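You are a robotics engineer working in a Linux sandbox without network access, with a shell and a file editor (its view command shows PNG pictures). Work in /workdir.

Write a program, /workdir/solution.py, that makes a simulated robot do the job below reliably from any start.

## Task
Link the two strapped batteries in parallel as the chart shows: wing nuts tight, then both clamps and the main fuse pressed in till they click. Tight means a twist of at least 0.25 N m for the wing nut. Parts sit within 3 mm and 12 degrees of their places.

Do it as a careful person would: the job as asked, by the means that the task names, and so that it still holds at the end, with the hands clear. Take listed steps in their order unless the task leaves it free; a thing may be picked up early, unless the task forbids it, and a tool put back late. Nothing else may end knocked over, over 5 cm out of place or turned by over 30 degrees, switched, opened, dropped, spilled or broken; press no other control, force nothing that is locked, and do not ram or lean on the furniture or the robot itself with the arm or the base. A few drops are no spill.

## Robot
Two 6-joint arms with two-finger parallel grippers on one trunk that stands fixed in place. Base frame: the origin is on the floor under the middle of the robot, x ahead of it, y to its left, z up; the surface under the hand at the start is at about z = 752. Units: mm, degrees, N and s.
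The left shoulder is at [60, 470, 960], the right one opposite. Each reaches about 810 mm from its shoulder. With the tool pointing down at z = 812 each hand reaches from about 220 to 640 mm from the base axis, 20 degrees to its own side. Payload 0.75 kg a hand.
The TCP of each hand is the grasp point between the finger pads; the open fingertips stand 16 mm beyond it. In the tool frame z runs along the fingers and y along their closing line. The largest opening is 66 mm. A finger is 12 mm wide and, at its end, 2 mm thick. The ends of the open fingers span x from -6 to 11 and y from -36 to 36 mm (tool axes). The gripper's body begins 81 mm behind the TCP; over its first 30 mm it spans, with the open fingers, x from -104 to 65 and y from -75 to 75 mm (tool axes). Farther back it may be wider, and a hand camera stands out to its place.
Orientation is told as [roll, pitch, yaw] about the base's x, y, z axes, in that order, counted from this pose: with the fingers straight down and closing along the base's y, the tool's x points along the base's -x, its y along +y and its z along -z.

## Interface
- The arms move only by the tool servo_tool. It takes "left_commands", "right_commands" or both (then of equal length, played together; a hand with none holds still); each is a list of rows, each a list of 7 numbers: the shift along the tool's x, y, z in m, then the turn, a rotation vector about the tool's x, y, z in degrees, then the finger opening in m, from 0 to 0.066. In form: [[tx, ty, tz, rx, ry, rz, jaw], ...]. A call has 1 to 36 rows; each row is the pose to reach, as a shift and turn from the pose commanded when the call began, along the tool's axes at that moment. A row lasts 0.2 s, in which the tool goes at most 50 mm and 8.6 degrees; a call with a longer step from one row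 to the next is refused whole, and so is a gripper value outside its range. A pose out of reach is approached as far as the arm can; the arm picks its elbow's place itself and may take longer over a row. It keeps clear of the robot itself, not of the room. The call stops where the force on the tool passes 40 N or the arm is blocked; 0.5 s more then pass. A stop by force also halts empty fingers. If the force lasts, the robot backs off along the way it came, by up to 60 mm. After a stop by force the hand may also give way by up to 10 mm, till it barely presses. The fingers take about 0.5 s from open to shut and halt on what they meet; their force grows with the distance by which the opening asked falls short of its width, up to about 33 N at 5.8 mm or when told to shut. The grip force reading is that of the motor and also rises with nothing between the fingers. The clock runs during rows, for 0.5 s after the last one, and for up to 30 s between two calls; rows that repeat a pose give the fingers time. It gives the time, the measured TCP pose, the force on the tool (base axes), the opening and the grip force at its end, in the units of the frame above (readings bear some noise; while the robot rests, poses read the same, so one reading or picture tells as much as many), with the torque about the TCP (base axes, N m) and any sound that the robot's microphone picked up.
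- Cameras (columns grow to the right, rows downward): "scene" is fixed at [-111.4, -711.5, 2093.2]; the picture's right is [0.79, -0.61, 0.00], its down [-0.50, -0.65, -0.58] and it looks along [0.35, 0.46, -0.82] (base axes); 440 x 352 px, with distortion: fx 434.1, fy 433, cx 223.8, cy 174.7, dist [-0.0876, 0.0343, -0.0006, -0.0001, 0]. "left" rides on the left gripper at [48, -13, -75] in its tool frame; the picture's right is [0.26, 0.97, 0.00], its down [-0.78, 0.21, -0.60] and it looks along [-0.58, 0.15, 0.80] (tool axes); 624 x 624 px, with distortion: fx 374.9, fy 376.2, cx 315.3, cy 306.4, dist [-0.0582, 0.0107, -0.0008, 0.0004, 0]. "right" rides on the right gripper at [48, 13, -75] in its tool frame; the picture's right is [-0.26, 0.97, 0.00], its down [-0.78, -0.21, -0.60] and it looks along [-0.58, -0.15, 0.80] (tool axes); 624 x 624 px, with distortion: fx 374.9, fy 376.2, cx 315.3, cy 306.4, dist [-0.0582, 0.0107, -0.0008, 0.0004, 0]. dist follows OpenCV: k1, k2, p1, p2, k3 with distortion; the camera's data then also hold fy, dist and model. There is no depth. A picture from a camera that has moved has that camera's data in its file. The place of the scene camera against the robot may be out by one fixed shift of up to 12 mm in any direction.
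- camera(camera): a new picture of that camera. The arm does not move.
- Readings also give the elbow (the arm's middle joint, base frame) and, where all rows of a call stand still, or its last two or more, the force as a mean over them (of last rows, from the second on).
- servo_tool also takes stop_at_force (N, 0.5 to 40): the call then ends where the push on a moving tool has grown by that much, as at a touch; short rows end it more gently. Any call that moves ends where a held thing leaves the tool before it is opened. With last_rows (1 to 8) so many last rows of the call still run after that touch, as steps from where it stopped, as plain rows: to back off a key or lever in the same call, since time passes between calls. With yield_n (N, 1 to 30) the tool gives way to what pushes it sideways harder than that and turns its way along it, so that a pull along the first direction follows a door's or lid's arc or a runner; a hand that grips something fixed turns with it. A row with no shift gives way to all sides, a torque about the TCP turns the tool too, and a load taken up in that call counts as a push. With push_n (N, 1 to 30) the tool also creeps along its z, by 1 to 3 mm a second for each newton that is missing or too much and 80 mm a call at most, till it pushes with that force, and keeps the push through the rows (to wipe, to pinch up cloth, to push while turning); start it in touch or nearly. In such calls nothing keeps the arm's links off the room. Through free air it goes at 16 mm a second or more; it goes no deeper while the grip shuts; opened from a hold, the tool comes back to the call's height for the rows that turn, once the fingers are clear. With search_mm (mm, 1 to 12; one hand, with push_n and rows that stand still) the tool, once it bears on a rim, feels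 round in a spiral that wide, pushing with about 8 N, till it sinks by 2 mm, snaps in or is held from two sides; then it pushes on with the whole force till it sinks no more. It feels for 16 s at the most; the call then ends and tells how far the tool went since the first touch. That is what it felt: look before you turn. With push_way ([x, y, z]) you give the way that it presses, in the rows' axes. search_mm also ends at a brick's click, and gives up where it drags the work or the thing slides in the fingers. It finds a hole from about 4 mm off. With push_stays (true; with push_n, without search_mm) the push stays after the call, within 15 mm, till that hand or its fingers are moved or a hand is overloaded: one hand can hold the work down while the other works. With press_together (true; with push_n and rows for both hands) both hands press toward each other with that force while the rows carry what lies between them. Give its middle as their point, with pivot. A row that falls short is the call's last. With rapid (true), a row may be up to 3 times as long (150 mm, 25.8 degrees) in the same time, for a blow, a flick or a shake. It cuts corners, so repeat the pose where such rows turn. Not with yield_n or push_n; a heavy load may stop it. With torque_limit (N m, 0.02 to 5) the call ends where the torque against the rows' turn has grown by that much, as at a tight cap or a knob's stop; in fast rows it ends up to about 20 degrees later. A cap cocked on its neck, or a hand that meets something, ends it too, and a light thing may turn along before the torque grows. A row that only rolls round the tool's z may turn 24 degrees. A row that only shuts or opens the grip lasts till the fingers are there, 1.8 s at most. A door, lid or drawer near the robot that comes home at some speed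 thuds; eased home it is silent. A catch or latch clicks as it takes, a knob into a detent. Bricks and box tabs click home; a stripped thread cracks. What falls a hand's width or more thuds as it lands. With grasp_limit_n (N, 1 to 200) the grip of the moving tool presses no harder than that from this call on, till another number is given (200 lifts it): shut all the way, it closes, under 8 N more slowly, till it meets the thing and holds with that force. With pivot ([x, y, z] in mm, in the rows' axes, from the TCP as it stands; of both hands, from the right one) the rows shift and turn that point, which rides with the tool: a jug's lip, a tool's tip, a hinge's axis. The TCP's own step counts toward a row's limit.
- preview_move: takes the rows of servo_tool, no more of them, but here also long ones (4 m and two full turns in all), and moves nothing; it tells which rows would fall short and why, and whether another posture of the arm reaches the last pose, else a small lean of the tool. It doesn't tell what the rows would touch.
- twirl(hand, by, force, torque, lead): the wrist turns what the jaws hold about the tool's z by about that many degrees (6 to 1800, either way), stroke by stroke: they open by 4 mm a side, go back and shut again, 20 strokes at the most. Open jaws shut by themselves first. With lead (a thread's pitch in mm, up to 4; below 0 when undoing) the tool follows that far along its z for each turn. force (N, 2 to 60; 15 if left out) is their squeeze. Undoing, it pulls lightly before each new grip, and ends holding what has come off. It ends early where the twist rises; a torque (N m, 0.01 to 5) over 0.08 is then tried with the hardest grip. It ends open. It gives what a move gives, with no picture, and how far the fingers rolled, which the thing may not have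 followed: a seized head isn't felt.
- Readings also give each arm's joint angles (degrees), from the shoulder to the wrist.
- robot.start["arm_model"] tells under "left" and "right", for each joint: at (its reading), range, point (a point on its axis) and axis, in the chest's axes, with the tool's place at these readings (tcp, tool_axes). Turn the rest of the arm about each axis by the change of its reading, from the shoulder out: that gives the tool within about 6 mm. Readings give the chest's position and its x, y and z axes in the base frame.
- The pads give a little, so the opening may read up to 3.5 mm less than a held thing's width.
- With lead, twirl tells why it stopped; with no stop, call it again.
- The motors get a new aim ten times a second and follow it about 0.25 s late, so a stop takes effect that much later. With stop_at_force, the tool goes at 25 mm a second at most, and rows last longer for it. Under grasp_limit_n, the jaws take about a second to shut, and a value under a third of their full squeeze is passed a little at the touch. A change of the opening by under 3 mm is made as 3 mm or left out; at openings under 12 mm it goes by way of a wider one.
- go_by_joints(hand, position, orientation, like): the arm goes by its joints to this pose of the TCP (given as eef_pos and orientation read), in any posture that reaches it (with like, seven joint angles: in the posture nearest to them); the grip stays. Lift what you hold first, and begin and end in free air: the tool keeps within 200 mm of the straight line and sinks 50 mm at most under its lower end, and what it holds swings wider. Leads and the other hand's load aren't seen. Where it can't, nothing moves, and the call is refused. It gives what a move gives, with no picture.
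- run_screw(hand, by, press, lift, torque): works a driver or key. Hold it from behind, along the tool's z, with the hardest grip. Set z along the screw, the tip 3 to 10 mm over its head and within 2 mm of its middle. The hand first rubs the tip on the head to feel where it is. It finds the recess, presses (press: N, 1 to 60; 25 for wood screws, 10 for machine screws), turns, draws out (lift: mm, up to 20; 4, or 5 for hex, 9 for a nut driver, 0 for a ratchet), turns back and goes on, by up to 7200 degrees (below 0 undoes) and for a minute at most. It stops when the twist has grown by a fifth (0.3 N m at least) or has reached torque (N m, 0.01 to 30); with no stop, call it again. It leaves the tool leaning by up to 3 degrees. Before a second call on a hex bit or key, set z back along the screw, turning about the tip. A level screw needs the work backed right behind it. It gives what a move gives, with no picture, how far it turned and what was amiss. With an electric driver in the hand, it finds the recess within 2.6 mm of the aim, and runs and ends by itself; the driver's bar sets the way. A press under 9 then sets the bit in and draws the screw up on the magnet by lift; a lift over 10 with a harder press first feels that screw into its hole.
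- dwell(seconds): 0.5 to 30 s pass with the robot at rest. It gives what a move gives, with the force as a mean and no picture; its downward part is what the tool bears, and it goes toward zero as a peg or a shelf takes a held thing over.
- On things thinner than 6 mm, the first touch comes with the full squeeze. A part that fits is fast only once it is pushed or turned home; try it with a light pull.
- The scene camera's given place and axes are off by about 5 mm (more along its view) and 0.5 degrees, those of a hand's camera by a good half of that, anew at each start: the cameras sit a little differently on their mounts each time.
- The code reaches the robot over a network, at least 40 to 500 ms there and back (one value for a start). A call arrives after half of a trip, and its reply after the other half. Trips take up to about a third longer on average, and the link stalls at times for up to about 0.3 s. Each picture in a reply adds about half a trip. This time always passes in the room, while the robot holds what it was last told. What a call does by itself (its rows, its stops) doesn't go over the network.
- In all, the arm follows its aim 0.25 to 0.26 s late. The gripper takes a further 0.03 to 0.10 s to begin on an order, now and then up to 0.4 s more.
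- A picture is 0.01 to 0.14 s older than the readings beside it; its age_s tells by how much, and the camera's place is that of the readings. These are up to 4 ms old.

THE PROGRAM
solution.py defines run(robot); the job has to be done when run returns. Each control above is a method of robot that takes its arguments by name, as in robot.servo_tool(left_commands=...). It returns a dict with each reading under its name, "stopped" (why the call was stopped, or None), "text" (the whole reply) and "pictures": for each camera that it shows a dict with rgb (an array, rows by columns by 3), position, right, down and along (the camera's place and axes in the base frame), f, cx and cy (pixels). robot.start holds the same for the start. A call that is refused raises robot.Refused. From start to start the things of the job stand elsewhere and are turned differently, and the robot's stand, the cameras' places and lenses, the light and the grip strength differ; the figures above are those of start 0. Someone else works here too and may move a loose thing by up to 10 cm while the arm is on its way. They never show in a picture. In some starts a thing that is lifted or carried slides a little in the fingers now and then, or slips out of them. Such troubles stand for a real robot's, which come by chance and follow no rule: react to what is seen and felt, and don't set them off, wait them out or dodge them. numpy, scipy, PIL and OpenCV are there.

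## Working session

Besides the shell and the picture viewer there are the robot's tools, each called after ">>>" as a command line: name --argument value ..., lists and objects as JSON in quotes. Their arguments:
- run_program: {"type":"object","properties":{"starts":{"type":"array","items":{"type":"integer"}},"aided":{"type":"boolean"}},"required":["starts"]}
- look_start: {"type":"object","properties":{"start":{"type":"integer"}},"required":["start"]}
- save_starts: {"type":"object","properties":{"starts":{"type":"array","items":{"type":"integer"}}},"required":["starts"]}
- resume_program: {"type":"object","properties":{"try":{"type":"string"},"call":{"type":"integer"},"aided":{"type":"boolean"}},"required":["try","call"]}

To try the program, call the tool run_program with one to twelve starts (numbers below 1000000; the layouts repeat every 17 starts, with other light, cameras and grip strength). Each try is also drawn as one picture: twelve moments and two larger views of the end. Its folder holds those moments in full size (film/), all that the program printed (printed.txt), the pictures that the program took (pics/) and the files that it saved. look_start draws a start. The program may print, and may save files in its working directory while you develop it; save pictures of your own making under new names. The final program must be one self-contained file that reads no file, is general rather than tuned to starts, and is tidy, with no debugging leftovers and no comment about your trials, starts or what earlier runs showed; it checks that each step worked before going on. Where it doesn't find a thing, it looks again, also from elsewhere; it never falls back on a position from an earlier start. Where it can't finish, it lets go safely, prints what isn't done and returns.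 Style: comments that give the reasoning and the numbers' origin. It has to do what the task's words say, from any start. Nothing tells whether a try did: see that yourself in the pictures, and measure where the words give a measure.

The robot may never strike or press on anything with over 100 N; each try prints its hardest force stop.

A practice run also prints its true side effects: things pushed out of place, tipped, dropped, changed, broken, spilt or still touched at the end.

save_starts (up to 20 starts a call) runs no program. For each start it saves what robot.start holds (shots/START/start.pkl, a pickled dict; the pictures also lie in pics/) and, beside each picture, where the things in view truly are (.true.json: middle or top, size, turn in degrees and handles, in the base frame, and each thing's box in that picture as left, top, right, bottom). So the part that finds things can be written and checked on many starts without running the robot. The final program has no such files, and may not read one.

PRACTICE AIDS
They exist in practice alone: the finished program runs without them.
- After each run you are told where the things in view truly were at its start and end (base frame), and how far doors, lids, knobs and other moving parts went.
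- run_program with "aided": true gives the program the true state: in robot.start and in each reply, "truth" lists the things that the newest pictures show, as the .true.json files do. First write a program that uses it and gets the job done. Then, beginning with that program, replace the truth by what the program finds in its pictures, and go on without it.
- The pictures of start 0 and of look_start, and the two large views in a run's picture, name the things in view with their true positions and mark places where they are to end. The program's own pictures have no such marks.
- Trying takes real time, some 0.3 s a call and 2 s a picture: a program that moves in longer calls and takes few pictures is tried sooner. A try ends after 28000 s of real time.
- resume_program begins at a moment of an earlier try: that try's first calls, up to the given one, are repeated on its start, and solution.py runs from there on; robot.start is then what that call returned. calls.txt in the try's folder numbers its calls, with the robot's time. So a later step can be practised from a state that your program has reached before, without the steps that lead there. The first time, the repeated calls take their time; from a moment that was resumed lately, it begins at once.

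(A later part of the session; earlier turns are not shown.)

```bash
cd /workdir; cat src/p3_models.py src/p4_calib.py
```

```text
# ------------------------------------------------------------------ the things' shapes (mm)
# Sizes were measured from calibrated close-up pictures of the parts.

# The battery pair's frame: between the four studs, level with the washers' tops; the + end is at -x.
STUD_X, POST_X, TERMINAL_Y = 135.0, 75.0, 100.0
STUD_HEIGHT, POST_HEIGHT = 13.0, 17.0
TABLE_BELOW_WASHERS = 182.0


def plus_sign(long, half):
    arm = np.array([(long, -half), (long, half), (half, half)])
    return np.concatenate([arm @ turn(Z * -90 * k)[:2, :2] for k in range(4)])


def battery_shape():
    shape = Shape(4.0)
    plus = plus_sign(13.8, 3.3)
    for y in (TERMINAL_Y, -TERMINAL_Y):
        for end in (1, -1):
            stud, post = np.array([end * STUD_X, y, 0]), np.array([end * POST_X, y, 0])
            shape.rim(stud, Z, 10.72, YELLOW, wall=0, step=2.5)
            shape.cone(stud, stud + Z * 11.8, 4.04, 4.04, UNYELLOW, step=2.5)
            shape.cone(post, post + Z * 16, 7.9, 7.9, HIDDEN).rim(post + Z * 16, Z, 7.9, LIGHT, LIGHT, step=2.5)
        shape.mark(rectangle(-141, -64.5, y - 15.2, y + 15.2, -0.25), RED, [0, 2])
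        shape.mark(rectangle(-149.9, -55.5, y - 6, y + 6, -0.25), RED, [1, 3])
        shape.mark(np.c_[plus + [-STUD_X, y + 55], np.full(12, -1.7)], RED, step=3)
        shape.mark(rectangle(STUD_X - 3.45, STUD_X + 3.45, y + 41.1, y + 68.9, -1.7), LIGHT, step=3)
        shape.mark(rectangle(-12.5, 13.1, y - 70, y + 70, 11), BLUE, [1, 3], step=8)
    return shape


FINGER_TIP_Z = 16.0
FINGER_TIP_X = (0.0, 10.0)


def finger_shape(opening):
    """Both fingers in the tool's frame. Their inner faces lean, so that the tips meet first."""
    shape = Shape()
    far, near = (np.array([x, 0, FINGER_TIP_Z]) for x in FINGER_TIP_X)
    far_root, near_root = far + [-14.7, 4.0, -40], near + [8.0, 18.1, -40]
    wedge = np.array([far, near, far + 2.6 * (far_root - far), near + 1.5 * (near_root - near),
                      near + [9.2, 5.6, -56], far + [-38, 45, -104], near + [9, 45, -104], near + [9, 10, -104]])
    bulge = box((0, near[0] + 12), (6, 42), (-40, -85))
    for mirror in ([1, 1, 1], [1, -1, 1]):
        def put(points):
            return (points + Y * opening / 2) * mirror
        for a, b, out in ((far, near, Z), (far, far_root, -X - Y), (near + 0.3 * Y, near_root, X + Y)):
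            shape.line(put(a + 0.05 * (b - a)), put(b - 0.05 * (b - a)), out * mirror, DARK, step=2.0)
        shape.block(put(wedge), HIDDEN, HIDDEN).block(put(bulge), HIDDEN, HIDDEN)
    return shape


# A ring lug: under the ring's middle, with x toward the cable.
LUG_PLATE, SLEEVE_AXIS, SLEEVE_RADIUS, SLEEVE_X = 1.8, 5.8, 6.45, (24.3, 52.3)


def lug_shape(kind):
    start, end = (np.array([x, 0, SLEEVE_AXIS]) for x in SLEEVE_X)
    shape = Shape(2.0).rim(Z * LUG_PLATE, Z, 10.6, ANY, ANY, arc=(42, 318))
    shape.rim(Z * LUG_PLATE, Z, 4.65, ANY, ANY, wall=-1, step=1.5)
    shape.mark(rectangle(9, 19, -6.8, 6.8, LUG_PLATE), ANY, [0, 2])
    shape.cone(start - 5.3 * X, start, 6.0, 6.0, ANY).cone(start, end, SLEEVE_RADIUS, SLEEVE_RADIUS, kind)
    return shape.rim(start, -X, SLEEVE_RADIUS, kind, kind, step=1.5).rim(end, X, SLEEVE_RADIUS, kind, HIDDEN, step=1.5)


# A wing nut: under its hole, with x along the wings.
HUB_RADIUS, HUB_HEIGHT, WING_TIP, WING_TOP, WING_HALF = 8.5, 11.2, 18.9, 22.9, 1.9


def nut_shape():
    top = Z * HUB_HEIGHT
    shape = Shape(1.5).cone(0 * Z, top, HUB_RADIUS, HUB_RADIUS, ANY).rim(top, Z, HUB_RADIUS, ANY, ANY)
    shape.rim(top, Z, 4.43, DARK, DARK, wall=-1, step=1.0).rim(0 * Z, -Z, HUB_RADIUS, ANY, HIDDEN)
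    wing = ((5.3, HUB_HEIGHT), (12.0, WING_TOP), (WING_TIP, WING_TOP), (18.65, 11.55), (7.0, 1.3))
    for end in (1, -1):
        shape.block([(end * x, y, z) for x, z in wing for y in (-WING_HALF, WING_HALF)], ANY, ANY,
                    keep=lambda points: (points[:, 2] > HUB_HEIGHT + 0.4) | (abs(points[:, 0]) > HUB_RADIUS))
    return shape


# A push-on clamp: under its cap, with x toward the cable.
CAP_RADIUS, CAP_HEIGHT = 15.4, 24.0


def clamp_shape(kind):
    shoulder_z = Z * (CAP_HEIGHT - 2.3)
    shape = Shape(2.5).cone(0 * Z, shoulder_z, CAP_RADIUS, CAP_RADIUS, kind)
    shape.rim(shoulder_z, Z, CAP_RADIUS, kind, HIDDEN).rim(0 * Z, -Z, CAP_RADIUS, kind, HIDDEN)
    shape.cone((12, 0, 8.7), (44, 0, 8.7), 7.05, 7.05, HIDDEN).cone((18, 0, 8.7), (44, 0, 8.7), 7.05, 7.05, kind)
    sign = plus_sign(6.4, 1.53) if kind == RED else rectangle(-6.4, 6.4, -1.53, 1.53, 0)[:, :2]
    return shape.mark(np.c_[sign, np.full(len(sign), CAP_HEIGHT)], LIGHT, step=1.5)


# The fuse: its middle, with x along it.
FUSE_RADIUS, FUSE_HALF, LABEL_HALF = 11.1, 29.0, 17.85


def fuse_shape():
    shape = Shape(2.5).cone(-X * LABEL_HALF, X * LABEL_HALF, 10.6, 10.6, YELLOW)
    for end in (X, -X):
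        shape.cone(end * LABEL_HALF, end * FUSE_HALF, FUSE_RADIUS, FUSE_RADIUS, ANY)
        shape.rim(end * FUSE_HALF, end, FUSE_RADIUS, ANY, ANY).band(end * LABEL_HALF, end, 10.7, YELLOW)
    return shape


# The fuse holder: the middle of its box's top, with y along the fuse and the feed cable toward -x.
HOLDER_HEIGHT, CLIP_FLOOR, CLIP_TOP, CLIP_Y = 22.0, 3.0, 19.5, (18.25, 29.45)


def holder_shape():
    shape = Shape(2.0).block(box((-29.7, 29.7), (-50.1, 50.1), (-HOLDER_HEIGHT - 1, 0)), DARK, HIDDEN, step=5)
    for end in (1, -1):
        ys = end * np.array(CLIP_Y)
        shape.rim((21, end * 42.5, 1.7), Z, 3.9, LIGHT, wall=0, step=1.5)
        for side in (1, -1):
            leaf = ((11.65, 0), (13.7, 0), (14.1, CLIP_TOP), (12.5, CLIP_TOP))
            shape.block([(side * x, y, z) for x, z in leaf for y in ys], RED, HIDDEN,
                        keep=lambda points: (abs(points[:, 0]) > 13) | (points[:, 2] > 10))
        shape.block(box((-7.15, 7.15), (end * 30.6, end * 32.7), (0, 16)), RED, HIDDEN)
        shape.block(box((-11.65, 11.65), ys, (0, CLIP_FLOOR)), HIDDEN, HIDDEN)
    return shape


def circle(radius, height, angles=range(0, 360, 30)):
    return [radius * way(angle) + Z * height for angle in angles]


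# What the search needs to know of a part: its colour, points of it that show this colour, points
# beside it that don't, its pose when it lies on the level z = 0, and the turn that leaves it alike.
# The fingers read its width when they hold it, and open wider by the play to take it.
Part = namedtuple("Part", "name shape colour inside outside rest period width play")

BATTERIES = battery_shape()
BATTERY_BODY = Shape().block(box((-165, 165), (-186, 186), (-TABLE_BELOW_WASHERS, -4)), HIDDEN, HIDDEN)
NUT = Part("wing nut", nut_shape(), DARK, [(0, 0, 10)], circle(23, 5, range(0, 360, 10)), pose(), 180, 37, 11)
FUSE = Part("fuse", fuse_shape(), YELLOW, [(0, 0, 0), (12, 0, 0), (-12, 0, 0)],
            [(26, 0, 4), (-26, 0, 4)], pose(Z * FUSE_RADIUS), 180, 21.5, 14)
HOLDER = Part("fuse holder", holder_shape(), DARK, [(0, 42, 0), (0, -42, 0), (-20, 0, 0)],
              [(0, 68, -HOLDER_HEIGHT), (0, -68, -HOLDER_HEIGHT)], pose(Z * HOLDER_HEIGHT), 180, 0, 0)
LUGS = {kind: Part(name + " lug", lug_shape(kind), kind, [(x, 0, SLEEVE_AXIS) for x in (30, 42, 54, 66)],
                   circle(7.5, LUG_PLATE) + [(14, 0, LUG_PLATE)], pose(Z * 0.6), 360, 11.5, 18)
        for name, kind in (("red", RED), ("black", DARK))}
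CLAMPS = {kind: Part(name + " clamp", clamp_shape(kind), kind, circle(11, 20, range(0, 360, 60)) + [(35, 0, 8.7)],
                     circle(30, 10, range(60, 301, 30)), pose(), 360, 31, 15)
          for name, kind in (("red", RED), ("black", DARK))}
# A nut that has fallen over lies on its hub's upper rim and on its wings' tips, which point to -y.
FALLEN = pose(Z * 12.8, turn(X * 119))
FALLEN_NUT = NUT._replace(name="fallen nut", inside=[(0, 0, 5)], outside=at(inv(FALLEN), circle(30, 0)),
                          rest=FALLEN, period=360)
# On the batteries' dark tops, a dark part is told by its bare metal or its white sign.
ON_DARK = {NUT.name: NUT._replace(colour=LIGHT, inside=circle(6.5, HUB_HEIGHT, (90, 270))),
           FALLEN_NUT.name: FALLEN_NUT._replace(colour=LIGHT),
           LUGS[DARK].name: LUGS[DARK]._replace(colour=LIGHT, inside=circle(7.5, LUG_PLATE, range(0, 360, 60)),
                                                outside=circle(16, 0, range(60, 301, 60)) + [(42, 0, SLEEVE_AXIS)]),
           CLAMPS[DARK].name: CLAMPS[DARK]._replace(colour=LIGHT, inside=[(0, 0, CAP_HEIGHT)],
                                                    outside=circle(11, CAP_HEIGHT))}


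def rested(part, frame):
    """The pose, turned so that the part lies as it does on a level."""
    return pose(frame[:3, 3], (levelled(frame) @ part.rest)[:3, :3])


# ------------------------------------------------------------------ calibration
# The motors read each joint with a fixed error (degrees at the wrist), and each hand camera sits a
# few mm off its given place. A Kalman filter learns both, with the batteries' pose, from every
# picture that shows the batteries or the fingers.

ARM_NOISE = spread(0.5, 0.5, 0.5, 0.12, 0.12, 0.12)     # what fixed errors leave unexplained
FINGER_NOISE = spread(0.2, 0.2, 0.3, 0.5, 0.5, 0.5)


def camera_pose(picture):
    axes = np.array([picture["right"], picture["down"], picture["along"]]).T
    return pose(picture["position"], Rotation.from_matrix(axes).as_matrix())


class Calibration:
    JOINTS = {"left": slice(0, 6), "right": slice(12, 18)}
    MOUNT = {"left": slice(6, 12), "right": slice(18, 24)}
    BANK = slice(24, 28)                                # x, y, z and yaw of the battery pair

    def __init__(self, mounts):
        self.given_mounts = mounts
        # The task puts the batteries' tray at about z = 752; their washers are 170 mm higher.
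        self.state = np.r_[np.zeros(24), 450.0, 0.0, 922.0, 0.0]
        arm = [0.6, 0.7, 0.9, 2.5, 2.5, 2.5, 2.5, 2.5, 2.5, 0.35, 0.35, 0.35]
        self.covariance = spread(*arm, *arm, 150, 150, 2, 5)

    def true_tool(self, hand, read, joints, state=None):
        errors = (self.state if state is None else state)[self.JOINTS[hand]]
        return forward(hand, joints + errors) @ inv(forward(hand, joints)) @ read

    def read_tool(self, hand, tool, like):
        """What the motors read when the tool truly has this pose."""
        joints = backward(hand, tool, like)
        return forward(hand, joints - self.state[self.JOINTS[hand]]) @ inv(forward(hand, joints)) @ tool

    def mount(self, hand, state=None):
        return nudged(self.given_mounts[hand], (self.state if state is None else state)[self.MOUNT[hand]])

    def bank(self, state=None):
        x, y, z, yaw = (self.state if state is None else state)[self.BANK]
        return upright((x, y, z), yaw)

    def _slope(self, model, state):
        frame = model(state)
        steps = 1e-3 * np.eye(len(state))
        return frame, np.array([change_to(frame, model(state + step)) for step in steps]).T / 1e-3

    def expect(self, model):
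        """The pose that model(state) gives, with its covariance."""
        frame, slope = self._slope(model, self.state)
        return frame, slope @ self.covariance @ slope.T

    def learn(self, model, match, noise):
        """Takes in a measured pose, unless it lies far outside what is known (6 sigma)."""
        weight = match.information @ inv(np.eye(6) + noise @ match.information)
        known, state = inv(self.covariance), self.state
        for _ in range(3):
            frame, slope = self._slope(model, state)
            total = known + slope.T @ weight @ slope
            miss = change_to(frame, match.pose)
            step = np.linalg.solve(total, slope.T @ weight @ miss + known @ (self.state - state))
            state, miss = state + step, miss - slope @ step
        surprise = miss @ weight @ miss + (state - self.state) @ known @ (state - self.state)
        if surprise < 36:
            self.state, self.covariance = state, inv(total)
        return surprise < 36


class View(Picture):
    """A hand camera's picture, placed in the base frame by the calibration."""

    def __init__(self, data, calibration, hand, joints, opening):
        super().__init__(data)
        self.calibration, self.hand = calibration, hand
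        self.read = camera_pose(data) @ inv(calibration.given_mounts[hand])
        self.joints = backward(hand, self.read, joints)
        self.fingers = finger_shape(opening)
        self._place()

    def _camera(self, state=None):
        return (self.calibration.true_tool(self.hand, self.read, self.joints, state)
                @ self.calibration.mount(self.hand, state))

    def _place(self):
        self.tool = self.calibration.true_tool(self.hand, self.read, self.joints)
        self.camera = self._camera()
        self.screens[:1] = [(self.fingers, inv(self.calibration.mount(self.hand)), 1.0)]

    def _finger_model(self, state):
        return inv(self.calibration.mount(self.hand, state))

    def finger_match(self):
        guess, covariance = self.calibration.expect(self._finger_model)
        screens, self.screens = self.screens, []
        found = self.match(self.fingers, [guess], covariance + FINGER_NOISE, 5)
        self.screens = screens
        return found

    def learn_fingers(self, found):
        """Takes the camera's seat from the fingers' outline."""
        self.calibration.learn(self._finger_model, found, FINGER_NOISE)
        self._place()

    def _bank_model(self, state):
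        return inv(self._camera(state)) @ self.calibration.bank(state)

    def bank_match(self):
        guess, covariance = self.calibration.expect(self._bank_model)
        return self.match(BATTERIES, [guess], covariance + 4 * carried(ARM_NOISE, guess[:3, 3]))

    def learn_bank(self, found=None):
        found = found or self.bank_match()
        learnt = (found.share > 0.65 and found.count > 20 and self.calibration.learn(
            self._bank_model, found, carried(ARM_NOISE, found.pose[:3, 3])))
        self._place()
        return learnt

    def find(self, shape, guesses, covariance, keep=3):
        """Fits a shape near guesses in the base frame; the match's pose is in the base frame too."""
        back = inv(self.camera)
        found = self.match(shape, [back @ guess for guess in guesses], in_axes(covariance, back[:3, :3]), keep)
        return found._replace(pose=self.camera @ found.pose,
                              information=in_axes(found.information, self.camera[:3, :3]))

    def on_level(self, pixels, height):
        """Where the rays through these pixels meet a level plane."""
        rays = self.rays(pixels) @ self.camera[:3, :3].T
        return self.camera[:3, 3] + rays * (height - self.camera[2, 3]) / np.minimum(rays[:, 2:], -1e-3)

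    def mask(self, colour, width=0):
        """The pixels of a colour, judged by hue or against their neighbours, not by the light's strength."""
        r, g, b = cv2.GaussianBlur(self.rgb.astype(np.float32), (0, 0), 1.0).transpose(2, 0, 1)
        if colour == RED:
            return (r > 1.55 * g + 8) & (g - b < 0.25 * (r - b))
        if colour == YELLOW:
            return (g > 1.4 * b + 8) & (r > 0.95 * g) & (r < 1.6 * g)
        window = np.ones((int(width) | 1,) * 2, np.uint8)
        if colour == LIGHT:
            return g > 1.4 * cv2.morphologyEx(g, cv2.MORPH_OPEN, window) + 8
        return g < 0.6 * cv2.morphologyEx(g, cv2.MORPH_CLOSE, window)

    def plain(self, point, radius):
        """Whether the picture shows nothing but the bare ground round a point of it."""
        points = at(inv(self.camera), point + np.array([way(angle) * r for angle in range(0, 360, 10)
                                                        for r in np.arange(2, radius, 3)]))
        if not self.shows(points).all():
            return False
        u, v = np.rint(self.pixels(points)).astype(int).T
        green = self.rgb[v, u, 1]
        return np.percentile(green, 1) > 0.7 * np.median(green)

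    def first_bank_match(self):
        """Finds the batteries anywhere in the picture. A brass washer on a red plate is a + stud of
        either battery; the right choice explains the more edges."""
        red, yellow = self.mask(RED), self.mask(YELLOW)
        count, _, stats, centres = cv2.connectedComponentsWithStats(yellow.astype(np.uint8))
        back, bank = inv(self.camera), self.calibration.bank()
        best = Match(back @ bank, np.zeros((6, 6)), 0.0, 0.0)
        for (left, top, width, height, area), centre in zip(stats[1:], centres[1:]):
            around = np.s_[max(0, top - 8):top + height + 8, max(0, left - 8):left + width + 8]
            if area < 40 or red[around].mean() < 0.15:
                continue
            washer = self.on_level(centre, bank[2, 3])[0]
            ray = unit(at(back, washer))
            # Before calibration the camera may lean by 4 degrees, which misjudges the washer's distance.
            doubt = spread(1.5, 1.5, 1.5, 3.5, 3.5, 3.5)
            doubt[:3, :3] += 12.0 ** 2 * np.outer(ray, ray)
            for y in (TERMINAL_Y, -TERMINAL_Y):
                guess = back @ shifted(bank, washer - at(bank, (-STUD_X, y, 0)))
                found = self.match(BATTERIES, [guess], carried(doubt, guess[:3, 3] - at(back, washer)), 4)
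                found = self.refine(BATTERIES, found.pose, found.pose, spread(9, 9, 9, 3, 3, 3), 6)
                if found.share * found.count > best.share * best.count:
                    best = found
        return best

    def scan(self, part, level, wanted):
        """Fits of a part that lies on a level, anywhere that wanted(points) allows; the best first."""
        back, step = inv(self.camera), 2
        scale = self.focal[0] / max(self.camera[2, 3] - level, 120)          # px per mm, roughly
        mask = self.mask(part.colour, 75 * scale)
        rows, columns = np.nonzero(mask[::step, ::step])
        if not len(rows):
            return []
        anchor = at(part.rest, part.inside[0])
        seeds = self.on_level(step * np.c_[columns, rows], level + anchor[2])
        seeds = seeds[np.unique(np.rint(seeds / 2.5), axis=0, return_index=True)[1]]
        seeds = seeds[wanted(seeds) & self.shows(at(back, seeds), 10)]

        def coloured(points):
            u, v = np.moveaxis(np.clip(np.rint(self.pixels(at(back, points))), 0, self.size - 1).astype(int), -1, 0)
            return mask[v, u].sum(-1)

        def wrong_colours(frame, shifts):
            return (len(part.inside) - coloured(at(frame, part.inside) + shifts)
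                    + coloured(at(frame, part.outside) + shifts))

        # The outline changes little within 100 mm, so each such tile shares one.
        tiles, tries = np.floor(seeds[:, :2] / 100), []
        for tile in np.unique(tiles, axis=0):
            places = seeds[(tiles == tile).all(1)]
            middle = places[norm(places - places.mean(0), axis=1).argmin()]
            shifts = (places - middle)[:, None]
            for yaw in range(0, part.period, 12):
                frame = upright(middle - turn(Z * yaw) @ anchor, yaw) @ part.rest
                wrong = wrong_colours(frame, shifts)
                likely = np.flatnonzero(wrong < 5)
                _, points, _, normals, kinds = self.outline(part.shape, back @ frame) if len(likely) else [[]] * 5
                if len(points) > 15:
                    some = np.linspace(0, len(points) - 1, 60).astype(int)
                    pixels = self.pixels(at(back, at(frame, points[some]) + shifts[likely]))
                    merits = self.merit(pixels, normals[some], kinds[some], max(1.5, round(scale))) - 0.15 * wrong[likely]
                    tries += [(merits[k], shifted(frame, shifts[likely[k], 0])) for k in np.argsort(-merits)[:6]]
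        spots = []                       # the ten likeliest, each with up to four different turns
        for _, frame in sorted(tries, key=lambda one: -one[0]):
            spot = next((spot for spot in spots if norm(frame[:3, 3] - spot[0][:3, 3]) < 14), None)
            if spot is None:
                spots += [[frame]] * (len(spots) < 10)
            elif len(spot) < 4 and all(norm(change_to(frame, other) / [4, 4, 4, 20, 20, 20]) > 1 for other in spot):
                spot.append(frame)
        fits = [self.find(part.shape, spot, spread(2, 2, 2.5, 2, 2, 7), 1) for spot in spots]
        fits = [fit._replace(share=fit.share - 0.1 * wrong_colours(fit.pose, 0)) for fit in fits if fit.count > 30]
        return sorted(fits, key=lambda fit: -fit.share)
```

```bash
cd /workdir; cat src/p5_motion.py
```

```text
# ------------------------------------------------------------------ moving the arms

class Trouble(Exception):
    """A step didn't work out."""


def read_pose(reply, hand):
    rotation = Rotation.from_euler("xyz", reply[hand + "_orientation"], degrees=True).as_matrix()
    return pose(reply[hand + "_eef_pos"], rotation @ DOWN)


def between(start, end, fraction):
    return nudged(start, fraction * change_to(start, end))


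def interpolated(start, end, shift, spin):
    """Poses from after start up to end, in equal steps of at most shift mm and spin degrees."""
    change = change_to(start, end)
    count = int(np.ceil(max(1, norm(change[:3]) / shift, norm(change[3:]) / spin) - 1e-6))
    return [between(start, end, k / count) for k in range(1, count + 1)]


# The joints are springs with dry friction. Each comes to rest short of its command by its dead band
# and sags under the weight beyond it; both were fitted to the readings of small free moves (degrees).
DEAD_BAND = np.array([0.38, 0.68, 0.34, 0.12, 0.06, 0.3])
SOFTNESS = np.array([6, 1, 1, 6, 6, 20])                # against the second joint's, from the same fit
FINGERTIP = np.array([5.0, 0.0, FINGER_TIP_Z])


def sag(joints):
    q = np.radians(joints)
    upper, lower = _about_y(q[1]), _about_y(q[1] + q[2])
    hand = 0.085 * (lower @ _about_z(q[3]) @ _about_y(q[4]))[:, 2]
    fore = 0.45 * lower[0, 2] + hand[0]
    roll = np.cross(lower[:, 2], hand)[2]
    pitch = np.cross(lower @ _about_z(q[3]) @ Y, hand)[2]
    return np.array([0, -1.65 * (0.002 * (upper @ UPPER_ARM)[0] + fore), -1.6 * fore, 10 * roll, 10 * pitch, 0])


def dead_band(step):
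    """After a fast step the arm's swing carries the first joint over more than half of its dead band."""
    return DEAD_BAND * np.r_[1 - 0.3 * min(abs(step[0]), 2), np.ones(5)]


def by_wrist(hand, tool, joints, point, place):
    """The pose that brings a point of the tool to a place with the two shoulder joints at rest.
    They have the widest dead bands, so small or quick moves are best made without them."""
    level = tool[:3, 1]

    def miss(q):
        moved = forward(hand, np.r_[joints[:2], q])
        return np.r_[at(moved, point) - place, 100 * moved[:3, 0] @ level]
    joints = backward(hand, tool, joints)
    q = joints[2:].copy()
    for _ in range(5):
        now = miss(q)
        slope = np.array([miss(q + step) - now for step in 0.01 * np.eye(4)]).T / 0.01
        q -= np.linalg.solve(slope.T @ slope + 1e-3 * np.eye(4), slope.T @ now)
    return forward(hand, np.r_[joints[:2], q])


# One row: the pose that is wanted (true), the pose that is commanded for it, and the opening.
Row = namedtuple("Row", "aim command jaw")


class Rig:
    """The robot with its latest readings and its calibration."""

    def __init__(self, robot):
        self.robot = robot
        self.reply = robot.start
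        self.snaps = 0                   # how often something has been heard to snap in
        self.calibration = Calibration({
            hand: inv(read_pose(robot.start, hand)) @ camera_pose(robot.start["pictures"][hand]) for hand in HANDS})
        self.left, self.right = Arm(self, "left"), Arm(self, "right")

    def call(self, name, **arguments):
        try:
            self.reply = getattr(self.robot, name)(**arguments)
        except self.robot.Refused as refusal:
            raise Trouble(f"the robot refused a move: {refusal}") from refusal
        self.listen(self.reply)
        return self.reply

    def listen(self, reply):
        sounds = [line for line in reply["text"].splitlines() if "heard" in line]
        self.snaps += any("snap" in line or "click" in line for line in sounds)

    def play(self, paths, free=True, **options):
        """Sends {arm: rows} in calls of up to 36 rows. Gives why it stopped, or None.
        A free move touches nothing, so that its miss tells where the command really is."""
        length = max(len(rows) for rows in paths.values())
        paths = {arm: rows + rows[-1:] * (length - len(rows)) for arm, rows in paths.items()}
        for first in range(0, length, 36):
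            parts = {arm: rows[first:first + 36] for arm, rows in paths.items()}
            before = {arm: arm.solve(arm.read) for arm in paths}
            commands = {arm.hand + "_commands": [arm.numbers(row) for row in rows] for arm, rows in parts.items()}
            stopped = self.call("servo_tool", **commands, **options)["stopped"]
            for arm, rows in parts.items():
                arm.aim, arm.commanded, arm.jaw = rows[-1]
                if stopped or f"{arm.hand} hand out of reach" in self.reply["text"]:
                    arm.lose_track()
                elif free and arm.force[2] < 7:         # friction alone reads up to 5 N upward
                    arm.keep_track(before[arm], rows)
            if stopped:
                return stopped
        return None


class Arm:
    """One arm. Poses are true ones (calibrated), apart from read and commanded, which are the motors'."""

    def __init__(self, rig, hand):
        self.rig, self.hand, self.side = rig, hand, SIDE[hand]
        self.jaw = min(self.opening, 66.0)
        self.lose_track()
        self.commanded[:3, :3] = DOWN           # the arms begin with the fingers told to point straight down

    @property
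    def read(self):
        return read_pose(self.rig.reply, self.hand)

    @property
    def joints(self):
        return np.delete(np.array(self.rig.reply[self.hand + "_joint angles"], float), 2)

    @property
    def opening(self):
        return self.rig.reply[self.hand + "_gripper_width"]

    @property
    def force(self):
        return np.array(self.rig.reply[self.hand + "_contact_force"], float)

    @property
    def torque(self):
        return np.array(self.rig.reply[self.hand + "_ft_torque"], float)

    @property
    def tool(self):
        return self.rig.calibration.true_tool(self.hand, self.read, self.joints)

    @property
    def last(self):
        return Row(self.aim, self.commanded, self.jaw)

    def solve(self, tool):
        return backward(self.hand, tool, self.joints)

    def look(self):
        # The soft arm swings on after a move, and a picture is older than the pose that comes with it.
        self.rig.call("dwell", seconds=0.5)
        reply = self.rig.robot.camera(camera=self.hand)
        self.rig.listen(reply)
        return View(reply["pictures"][self.hand], self.rig.calibration, self.hand, self.joints, self.opening)

    def numbers(self, row):
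        step = inv(self.commanded) @ row.command
        return [float(v) for v in (*step[:3, 3] / 1000, *turn_of(step[:3, :3]), np.clip(row.jaw, 0, 66) / 1000)]

    def rest(self, command, like):
        """Where the joints would come to rest under a command, if they had no friction."""
        joints = backward(self.hand, command, like)
        return joints - sag(joints)

    def lose_track(self):
        """Rows count from the commanded pose, which no reading gives; after a stop it has to be guessed."""
        joints = self.solve(self.read)
        self.aim, self.commanded, self.doubt = self.tool, forward(self.hand, joints + sag(joints)), 1.0

    def keep_track(self, joints, rows):
        """Corrects the guess of the commanded pose by how far the joints ended from where they should."""
        for row in rows:
            rest = self.rest(row.command, joints)
            band = dead_band(rest - joints)
            joints = np.clip(joints, rest - band, rest + band)
        miss = np.clip(joints - backward(self.hand, self.read, joints), -3 * self.doubt, 3 * self.doubt)
        command = backward(self.hand, self.commanded, joints)
        self.commanded = (forward(self.hand, command - self.doubt * miss) @ inv(forward(self.hand, command))
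                          @ self.commanded)
        self.doubt = max(0.4, 0.75 * self.doubt)

    def rows(self, targets, jaw=None, speed=36.0, spin=7.5):
        """Rows from the present aim through these poses, of about speed mm and spin degrees each, led by
        the joints' sag and friction."""
        rows, last = [], self.last
        jaw = last.jaw if jaw is None else jaw
        joints = self.solve(self.read)
        lead = np.clip((self.rest(last.command, joints) - joints) / DEAD_BAND, -1, 1)
        for target in targets:
            for aim in interpolated(last.aim, target, speed, spin):
                step = backward(self.hand, self.rig.calibration.read_tool(self.hand, aim, joints), joints) - joints
                # A step of under 0.1 degrees is lost in the scatter of the friction: the lead changes gradually.
                joints, lead = joints + step, np.clip(lead + step / 0.05, -1, 1)
                command = forward(self.hand, joints + sag(joints) + lead * dead_band(step))
                rows += [Row(aim, part, jaw) for part in interpolated(last.command, command, 49.0, 8.4)]
                last = rows[-1]
        return rows

    def go(self, *targets, jaw=None, speed=36.0, spin=7.5, **options):
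        return self.rig.play({self: self.rows(targets, jaw, speed, spin)}, **options)

    def settle(self, target, point=FINGERTIP, tolerance=0.7, tries=3):
        """Corrects what is left of the miss of a point of the tool after a free move to the target."""
        place = at(target, point)
        for _ in range(tries):
            miss = norm(place - at(self.tool, point))
            if miss < tolerance:
                break
            self.go(target if miss > 3.5 else by_wrist(self.hand, self.tool, self.joints, point, place))
        self.aim = shifted(self.tool, place - at(self.tool, point))

    def grip(self, jaw, **options):
        return self.rig.play({self: [self.last._replace(jaw=jaw)]}, free=False, **options)

    def roll(self, base, start, end, jaw, step=23.5, **options):
        """Turns the last joint alone, between two angles that count from a row."""
        spins = [upright(0 * Z, angle) for angle in np.linspace(start, end, int(abs(end - start) / step) + 2)[1:]]
        rows = [Row(base.aim @ spin, base.command @ spin, jaw) for spin in spins]
        return self.rig.play({self: rows}, free=False, **options)

    def straight_down(self):
        """The way to lead a hand that can't move, so that it presses straight down: the one in which
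        the springy joints would give under such a force."""
        joints = self.solve(self.read)
        tips = np.array([forward(self.hand, joints + step)[:3, 3] for step in np.r_[np.eye(6), np.zeros((1, 6))]])
        levers = tips[:6] - tips[6]
        return unit((SOFTNESS * (levers @ -Z)) @ levers)

    def press(self, force, along=-Z, **options):
        """Presses for two seconds and keeps the pressure."""
        self.rig.play({self: [self.last] * 10}, free=False, push_n=force,
                      push_way=[float(v) for v in along @ self.commanded[:3, :3]], **options)
        self.lose_track()

    def ease(self, along=-Z):
        """Takes a pressure off. Till then the command lies centimetres below the hand."""
        self.press(1, along)
```

```bash
cd /workdir; cat src/p6_job.py
```

```text
# ------------------------------------------------------------------ finding and picking

# The corners of the gripper's body (tool frame): the rail, the block opposite the camera, the camera,
# the fingers' roots and the wrist. The points halfway between them stand for its edges.
BODY = np.concatenate([box((-17, 17), (-75, 75), (-75, -98)), box((-105,), (-22, 22), (-98,)),
                       box((-115,), (-22, 22), (-120, -150)), box((55,), (-25, 25), (-73,)),
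                       box((65,), (-25, 25), (-83, -110)), box((-28, 28), (-45, 45), (-50,)),
                       box((-35, 35), (-35, 35), (-200,))])
BODY = np.unique((BODY[:, None] + BODY).reshape(-1, 3) / 2, axis=0)

# Boxes to keep the body off (batteries' frame): the table, the batteries, their ridge, the chart, the posts.
OBSTACLES = np.array([[(-900, -900, -400), (900, 900, -TABLE_BELOW_WASHERS)], [(-165, -186, -400), (165, 186, -2)],
                      [(-40, -186, -400), (40, 186, 11)], [(225, -215, -400), (600, 215, 300)]]
                     + [[(x - 8, y - 8, -400), (x + 8, y + 8, POST_HEIGHT)]
                        for x in (POST_X, -POST_X) for y in (TERMINAL_Y, -TERMINAL_Y)], float)

EASY_STRETCH = 580.0        # beyond it the robot's own solver trails the rows
# A way to hold a part: the tool's pose in the part's frame, and how awkward it is for the arm.
Hold = namedtuple("Hold", "tool strain")


EASY, AWKWARD = 2.5, 20.0                               # limits of the strain
PAD = np.array([4.0, 0.0, 12.0])                        # the middle of the pads' lower end


def low_hold(point, yaw, tilt, lean=0.0):
    """The tool with its pads over a point and their lowest corner just above the level z = 0."""
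    tool = aimed(point, yaw, tilt, lean, PAD)
    return shifted(tool, Z * (0.5 - at(tool, box(FINGER_TIP_X, (-9, 9), (FINGER_TIP_Z,)))[:, 2].min()))


def easiest(holds):
    return min(holds, key=lambda hold: hold.strain)


def bearing(arm, point):
    return heading(point - shoulder(arm.hand))


def backed_off(tool, distance):
    """A pose on the way to a grasp. Mostly back along the fingers, it keeps the part in the picture."""
    return shifted(tool, distance * unit(0.4 * Z - tool[:3, 2]))


TRAVEL_HEIGHT = 85.0        # of the TCP over the washers


class Bench:
    """The two arms at the table: calibration, searching and picking."""

    def __init__(self, robot):
        self.rig = Rig(robot)
        self.left, self.right = self.rig.left, self.rig.right
        self.obstacles = OBSTACLES
        self.sources = {}                # for a hand that holds something, the tool's pose where it took it
        self.table_views = {}            # each arm's latest pictures of the table
        self.retry = False               # whether the present step has been begun before

    @property
    def bank(self):
        return self.rig.calibration.bank()

    @property
    def table(self):
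        return self.bank[2, 3] - TABLE_BELOW_WASHERS

    def look(self, arm):
        view = arm.look()
        view.screens.append((BATTERY_BODY, inv(view.camera) @ self.bank, 0.0))
        return view

    # -------------------------------------------------------------- getting about

    def within_reach(self, arm, tool):
        """The pose, drawn in toward the shoulder as far as an easy stretch needs."""
        wrist = at(tool, -Z * WRIST_TO_TCP) - shoulder(arm.hand)
        excess = norm(wrist[:2]) - np.sqrt(EASY_STRETCH ** 2 - wrist[2] ** 2)
        return shifted(tool, -way(heading(wrist)) * max(excess, 0))

    def raised(self, arm, tool, height=TRAVEL_HEIGHT):
        return self.within_reach(arm, shifted(tool, Z * max(self.bank[2, 3] + height - tool[2, 3], 0)))

    def gap(self, tool):
        """How far the gripper's body stays from the fixed things."""
        points = at(inv(self.bank) @ tool, BODY)[:, None]
        beyond = np.maximum(self.obstacles[:, 0] - points, points - self.obstacles[:, 1])
        return (norm(np.maximum(beyond, 0), axis=-1) + np.minimum(beyond.max(-1), 0)).min()

    def occupy(self, place, radius, height):
        """Adds a part that now sits at a place on the batteries to the things to keep off."""
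        self.obstacles = np.r_[self.obstacles, [place + [(-radius, -radius, 0), (radius, radius, height)]]]

    def rise(self, arm, height):
        """Lifts the hand off the work, and makes sure that it got there before it goes on sideways."""
        target = self.within_reach(arm, shifted(arm.tool, Z * max(height, 0)))
        for _ in range(4):
            self.move(arm, target, speed=12)
            if arm.tool[2, 3] > target[2, 3] - 6:
                return
            note("not risen", change_to(target, arm.tool), arm.force)
            arm.doubt = 1.0
            if norm(arm.force[:2]) > 12 and arm not in self.sources:
                # Friction holds a finger that is pressed against something: give way to the push.
                self.move(arm, shifted(arm.tool, 6 * unit(arm.force * [1, 1, 0])), jaw=arm.opening - 4, speed=12)
        if arm.tool[2, 3] < target[2, 3] - 0.6 * height - 6:
            raise Trouble(f"the {arm.hand} hand is caught")

    def travel(self, arm, target, jaw=None, speed=36.0):
        """Goes straight to a pose if the way is open, else up, across and down."""
        way_there = interpolated(arm.aim, target, 15, 8)
        tips = at(inv(self.bank), [at(tool, FINGERTIP) for tool in way_there])
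        low = (abs(tips[:, :2]) < OBSTACLES[1, 1, :2] + 40).all(1) & (tips[:, 2] < TRAVEL_HEIGHT - 25)
        if low.any() or min(self.gap(tool) for tool in way_there) < 15:
            self.move(arm, self.raised(arm, arm.aim), self.raised(arm, target), target, jaw=jaw, speed=speed)
        else:
            self.move(arm, target, jaw=jaw, speed=speed)

    def move(self, arm, *targets, **options):
        stopped = arm.go(*targets, **options)
        if stopped:
            raise Trouble(f"the {arm.hand} arm was stopped: {stopped}")

    def park_pose(self, arm):
        return aimed(np.array([330, 430 * arm.side, 1070.0]))

    def park(self, arm):
        self.travel(arm, self.park_pose(arm))

    def strain(self, arm, tool):
        """How awkward a pose is: 1 is about the most that still works well."""
        joints = backward(arm.hand, tool)
        roll = wrap(joints[3] + joints[5]) - joints[3]          # as the last joint gets there from the middle
        # A wrist that is nearly straight rolls wildly for a small turn.
        excess = np.array([(stretch(arm.hand, tool) - 555) / 35, (35 - joints[4]) / 20, (joints[4] - 105) / 15,
                           (abs(roll) - 135) / 30, (25 - self.gap(tool)) / 20, (joints[2] - 145) / 25])
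        impossible = stretch(arm.hand, tool) > FULL_REACH or abs(roll) > JOINT_HIGH[5] - 5 or self.gap(tool) < 0
        return (np.maximum(excess, 0) ** 4).sum() + 50 * impossible

    def viewing(self, arm, point, distance):
        """An easy pose with a point this far before the fingertips, where they hide nothing."""
        options = [backed_off(aimed(point, bearing(arm, point), tilt, 0, FINGERTIP), distance) for tilt in range(10, 50, 5)]
        return self.within_reach(arm, min(options, key=lambda tool: self.strain(arm, tool)))

    # -------------------------------------------------------------- calibration

    def calibrate(self):
        arms = self.left, self.right
        self.rig.play({arm: arm.rows([self.park_pose(arm)], jaw=30) for arm in arms})
        for arm in arms:
            self.measure_mount(arm)
            self.first_sight(arm)
            side, learnt = arm.side, 0
            # Widely different turns of the hand tell the joints' errors apart.
            for place, yaw, tilt, lean in (((-150, 110, 130), -70, 0, 0), ((-170, 90, 90), 50, 15, 0),
                                           ((0, 130, 90), -10, 27, -14), ((-160, 100, 70), -15, 5, 0)):
                tool = aimed(at(self.bank, np.array(place) * [1, side, 1]), yaw * side, tilt, lean * side)
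                self.move(arm, self.within_reach(arm, tool))
                view = arm.look()
                learnt += view.learn_bank(view.bank_match()) or view.learn_bank(view.first_bank_match())
            note("calibrated", arm.hand, learnt, self.rig.calibration.state[Calibration.JOINTS[arm.hand]], self.rig.calibration.state[Calibration.MOUNT[arm.hand]], self.bank[:3, 3])
            if learnt < 2:
                raise Trouble(f"the {arm.hand} camera could not be calibrated")
            self.move(arm, self.park_pose(arm))

    def measure_mount(self, arm):
        """Finds the camera's seat from the half-open fingers. Against a dark ground their outline is easily
        mistaken for the cut-outs in them, so it takes a clear fit over the light table."""
        seen = []
        for shift in (0 * X, 70 * Y * arm.side - 90 * Z, 90 * X, 160 * X - 80 * Z, -70 * Y * arm.side):
            self.move(arm, shifted(self.park_pose(arm), shift))
            view = arm.look()
            seen.append((view, view.finger_match()))
            note("fingers", seen[-1][1].share)
            if seen[-1][1].share > 0.82:
                break
        view, found = max(seen, key=lambda one: one[1].share)
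        if found.share < 0.5:
            raise Trouble(f"the {arm.hand} camera does not show the fingers")
        view.learn_fingers(found)
        self.move(arm, self.park_pose(arm), jaw=66)

    def first_sight(self, arm):
        """Looks for the batteries from places along the table's front."""
        for shift in (70, 0, 140, -50):
            self.move(arm, self.within_reach(arm, aimed(np.array([285, self.bank[1, 3] + shift * arm.side, 1115]),
                                                        -20 * arm.side, 12)))
            view = arm.look()
            found = view.first_bank_match()
            note("first", found.share, found.count)
            if found.count > 200 and view.learn_bank(found):
                return
        raise Trouble("the batteries were not found")

    # -------------------------------------------------------------- searching

    def on_table(self, arm, points):
        """Which points lie on this arm's part of the table, off the batteries and not behind them."""
        x, y, _ = at(inv(self.bank), points).T
        return (((y * arm.side > np.where(x > 200, 260, 186)) | (x < -165) & (y * arm.side > -60))
                & (norm(points[:, :2] - shoulder(arm.hand)[:2], axis=1) < 760) & (points[:, 0] > 150))

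    def on_top(self, points):
        """Which points lie on the batteries, away from the studs: what is there has been fitted."""
        x, y, _ = abs(at(inv(self.bank), points)).T
        return (x < 170) & (y < 190) & (np.hypot(x - STUD_X, y - TERMINAL_Y) > 12)

    def viewpoints(self, arm):
        """Places to look from, each with whether it is for the table. The open fingers hide two wedges of
        each picture, so they overlap. A part is on the batteries only if it has fallen there."""
        middle = (self.bank[1, 3] + (186 + 660) * arm.side) / 2
        for x, aside, z, tilt in ((340, -50, 1040, -15), (400, -130, 1030, -15), (340, 40, 1040, -15),
                                  (520, -20, 1000, 0), (520, -110, 1000, 0), (270, -130, 1030, -20)):
            yield self.within_reach(arm, aimed(np.array([x, middle + aside * arm.side, z]), 0, tilt)), True
        for x, y in ((-110, 110), (90, 110), (-110, 0), (90, 0)) if self.retry else ():
            yield self.viewing(arm, at(self.bank, (x, y * arm.side, 0)), 130), False

    def sightings(self, arm, part, choose, limits):
        """Poses at which the part seems to lie, looking from one place after another, in one round for
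        each limit of strain."""
        for limit in limits:
            for viewpoint, table in self.viewpoints(arm):
                self.travel(arm, viewpoint, jaw=66)
                view = self.look(arm)
                if table:
                    # The fuse lies 8 mm higher on its rest.
                    fits = view.scan(part, self.table + 5 * (part is FUSE), lambda points: self.on_table(arm, points))
                    self.table_views[arm] = self.table_views.get(arm, [])[-5:] + [view]
                else:
                    fits = view.scan(ON_DARK.get(part.name, part), self.bank[2, 3] - 1.5, self.on_top)
                note("scan", part.name, [(round(fit.share, 2), fit.pose[:2, 3].round()) for fit in fits[:3]])
                rated = [(choose(rested(part, fit.pose)).strain, fit) for fit in fits if fit.share > 0.42]
                for strain, fit in sorted(rated, key=lambda one: one[0] - 4 * one[1].share):
                    if strain < limit:
                        yield rested(part, fit.pose)

    def find_again(self, arm, part, found):
        """The part's pose from close by, or None: it may have been moved since it was seen."""
        fit = self.look(arm).find(part.shape, [found], spread(4, 4, 3.5, 1.5, 1.5, 5), 4)
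        note("again", part.name, round(fit.share, 2), int(fit.count), change_to(found, fit.pose).round(1))
        return rested(part, fit.pose) if fit.share > 0.48 and fit.count > 30 else None

    def take(self, arm, part, found, hold):
        """Comes down on a part, shuts the fingers and lifts it. Gives its pose in the tool, or None."""
        self.move(arm, self.within_reach(arm, backed_off(found @ hold, 28)), speed=15)
        fit = self.look(arm).find(part.shape, [found], spread(1.5, 1.5, 1.5, 0.7, 0.7, 2.5))
        note("take", fit.share, fit.count, change_to(found, fit.pose))
        if fit.share < 0.4:
            return None
        grasp = fit.pose @ hold
        self.move(arm, shifted(grasp, Z * 12), grasp, speed=7)
        # Fingertips that already stand on the ground would only be twisted by a correction.
        miss = at(arm.tool, FINGERTIP) - at(grasp, FINGERTIP)
        if part.name == NUT.name or norm(miss / [2, 2, 3]) > 1:
            arm.settle(grasp, tolerance=1.2, tries=2)
        held = inv(arm.tool) @ fit.pose
        note("at grasp", change_to(grasp, arm.tool), arm.joints, arm.force)
        if norm(change_to(grasp, arm.tool)) < 7:
            arm.grip(0)
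            self.sources[arm] = grasp
            if 5 < arm.opening < part.width + 2 and not arm.go(shifted(arm.aim, Z * 24), speed=8):
                held = self.in_hand(arm, part, self.look(arm), held)
                if held is not None:
                    return held
        note("not taken", arm.opening)
        self.put_back(arm)
        return None

    def in_hand(self, arm, part, view, held):
        """Measures a held part's pose in the tool anew; it may have slid, or swung round between the pads.
        None if it isn't there."""
        swung = [turned_about(held, PAD, Y * angle) for angle in range(-75, 76, 15)]
        for guesses, doubt in (([held], 1.5), ([held], 4.5), (swung, 3)):
            covariance = in_axes(spread(*doubt * np.array([1, 1, 1, 1.5, 3, 1.5])), view.tool[:3, :3])
            fit = view.find(part.shape, [view.tool @ guess for guess in guesses], covariance)
            note("held" if fit.share < 0.6 or norm(change_to(held, inv(view.tool) @ fit.pose)) > 4 else ".", round(fit.share, 2), int(fit.count), change_to(held, inv(view.tool) @ fit.pose), arm.opening)
            if fit.share > 0.5 and fit.count > 25 and arm.opening > 5:
                view.screens.append((part.shape, inv(view.camera) @ fit.pose, 1.0))
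                return inv(view.tool) @ fit.pose
        return None

    def still_held(self, arm, part, view, held):
        held = self.in_hand(arm, part, view, held)
        if held is None:
            raise Trouble(f"the {part.name} slipped out")
        return held

    def pick(self, arm, part, found, choose):
        """Picks up a part from about where it was seen, with the hold that choose(pose) gives.
        Gives its pose in the tool, or None."""
        for _ in range(3):
            hold = choose(found).tool
            self.travel(arm, self.within_reach(arm, backed_off(found @ hold, 70)), part.width + part.play)
            found = self.find_again(arm, part, found)
            if found is None:
                return None
            held = self.take(arm, part, found, hold)
            if held is not None:
                return held
        return None

    def try_fetch(self, arm, part, choose, limits):
        for found in self.sightings(arm, part, choose, limits):
            held = self.pick(arm, part, found, choose)
            if held is not None:
                return held
        return None

    def fetch(self, arm, part, choose):
        """Finds a part and picks it up. Gives its pose in the tool."""
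        held = self.try_fetch(arm, part, choose, (EASY, AWKWARD))
        if held is None:
            raise Trouble(f"the {part.name} was not picked up")
        return held

    def set_down(self, arm, part, held, spot):
        """Lays a held part on a level, with a light touch, and lets go."""
        self.travel(arm, self.within_reach(arm, shifted(spot, Z * 45) @ inv(held)), speed=25)
        held = self.still_held(arm, part, self.look(arm), held)
        self.move(arm, shifted(spot, Z * 4) @ inv(held), speed=8)
        arm.press(3)
        arm.ease()
        note("laid", change_to(spot, arm.tool @ held), arm.force)
        self.let_go(arm)

    def let_go(self, arm, extra=14.0, height=45.0):
        """Opens the fingers and rises."""
        arm.grip(min(arm.opening + extra, 66))
        self.sources.pop(arm, None)
        self.rise(arm, height)

    def put_back(self, arm):
        """Lays what a hand still holds where it was taken from, and frees the hand."""
        if arm in self.sources and arm.opening > 5:
            source = self.sources[arm]
            if norm(change_to(arm.tool, source)) > 40:
                self.rise(arm, 25)
                self.travel(arm, self.within_reach(arm, shifted(source, Z * 25)), speed=20)
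            arm.go(shifted(source, Z), speed=8, free=False)
        self.let_go(arm)

    def lower_onto(self, arm, part, held, goal, locate, rim, rest):
        """Lowers a held part onto its seat, which locate(view) measures. It meets a rim this high over the
        seat if it is a little off, and comes to rest this high if not. Gives the part's pose in the tool
        and the seat's pose."""
        def tool(height):
            return shifted(goal, Z * height) @ inv(held)
        snaps = self.rig.snaps
        self.move(arm, self.within_reach(arm, tool(rim + 11)), speed=12)
        view = self.look(arm)
        held, goal = self.still_held(arm, part, view, held), locate(view)
        for _ in range(3):
            self.move(arm, tool(rim + 4), speed=6)
            arm.settle(tool(rim + 4), held[:3, 3])
            for options in ({}, {"search_mm": 5}):
                arm.press(8, **options)
                view = self.look(arm)
                held = self.still_held(arm, part, view, held)
                off = at(view.tool, held[:3, 3]) - goal[:3, 3]
                note("lowered", part.name, options, off, turn_of((view.tool @ held @ inv(goal))[:3, :3]), arm.force)
                if self.rig.snaps > snaps or norm(off[:2]) < 3 and off[2] < rest:
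                    return held, goal
            arm.ease()
            self.move(arm, tool(rim + 8), speed=8)
            view = self.look(arm)
            held, goal = self.still_held(arm, part, view, held), locate(view)
        raise Trouble(f"the {part.name} would not go onto its seat")

    def near(self, view, point):
        """The batteries' pose as it shows about a point of them. Measured in the same picture as a held
        part, it is free of what the calibration leaves over."""
        bank = self.bank
        for doubt in (1.2, 3.5):
            covariance = carried(spread(doubt, doubt, doubt, 0.3, 0.3, 0.4), bank[:3, 3] - at(bank, point))
            fit = view.find(BATTERIES, [bank], covariance)
            note("near" if fit.share < 0.5 or norm(at(fit.pose, point) - at(bank, point)) > 2.5 else ".", round(fit.share, 2), int(fit.count), at(fit.pose, point) - at(bank, point))
            if fit.share > 0.45 and fit.count > 12:
                return fit.pose
        return bank
```

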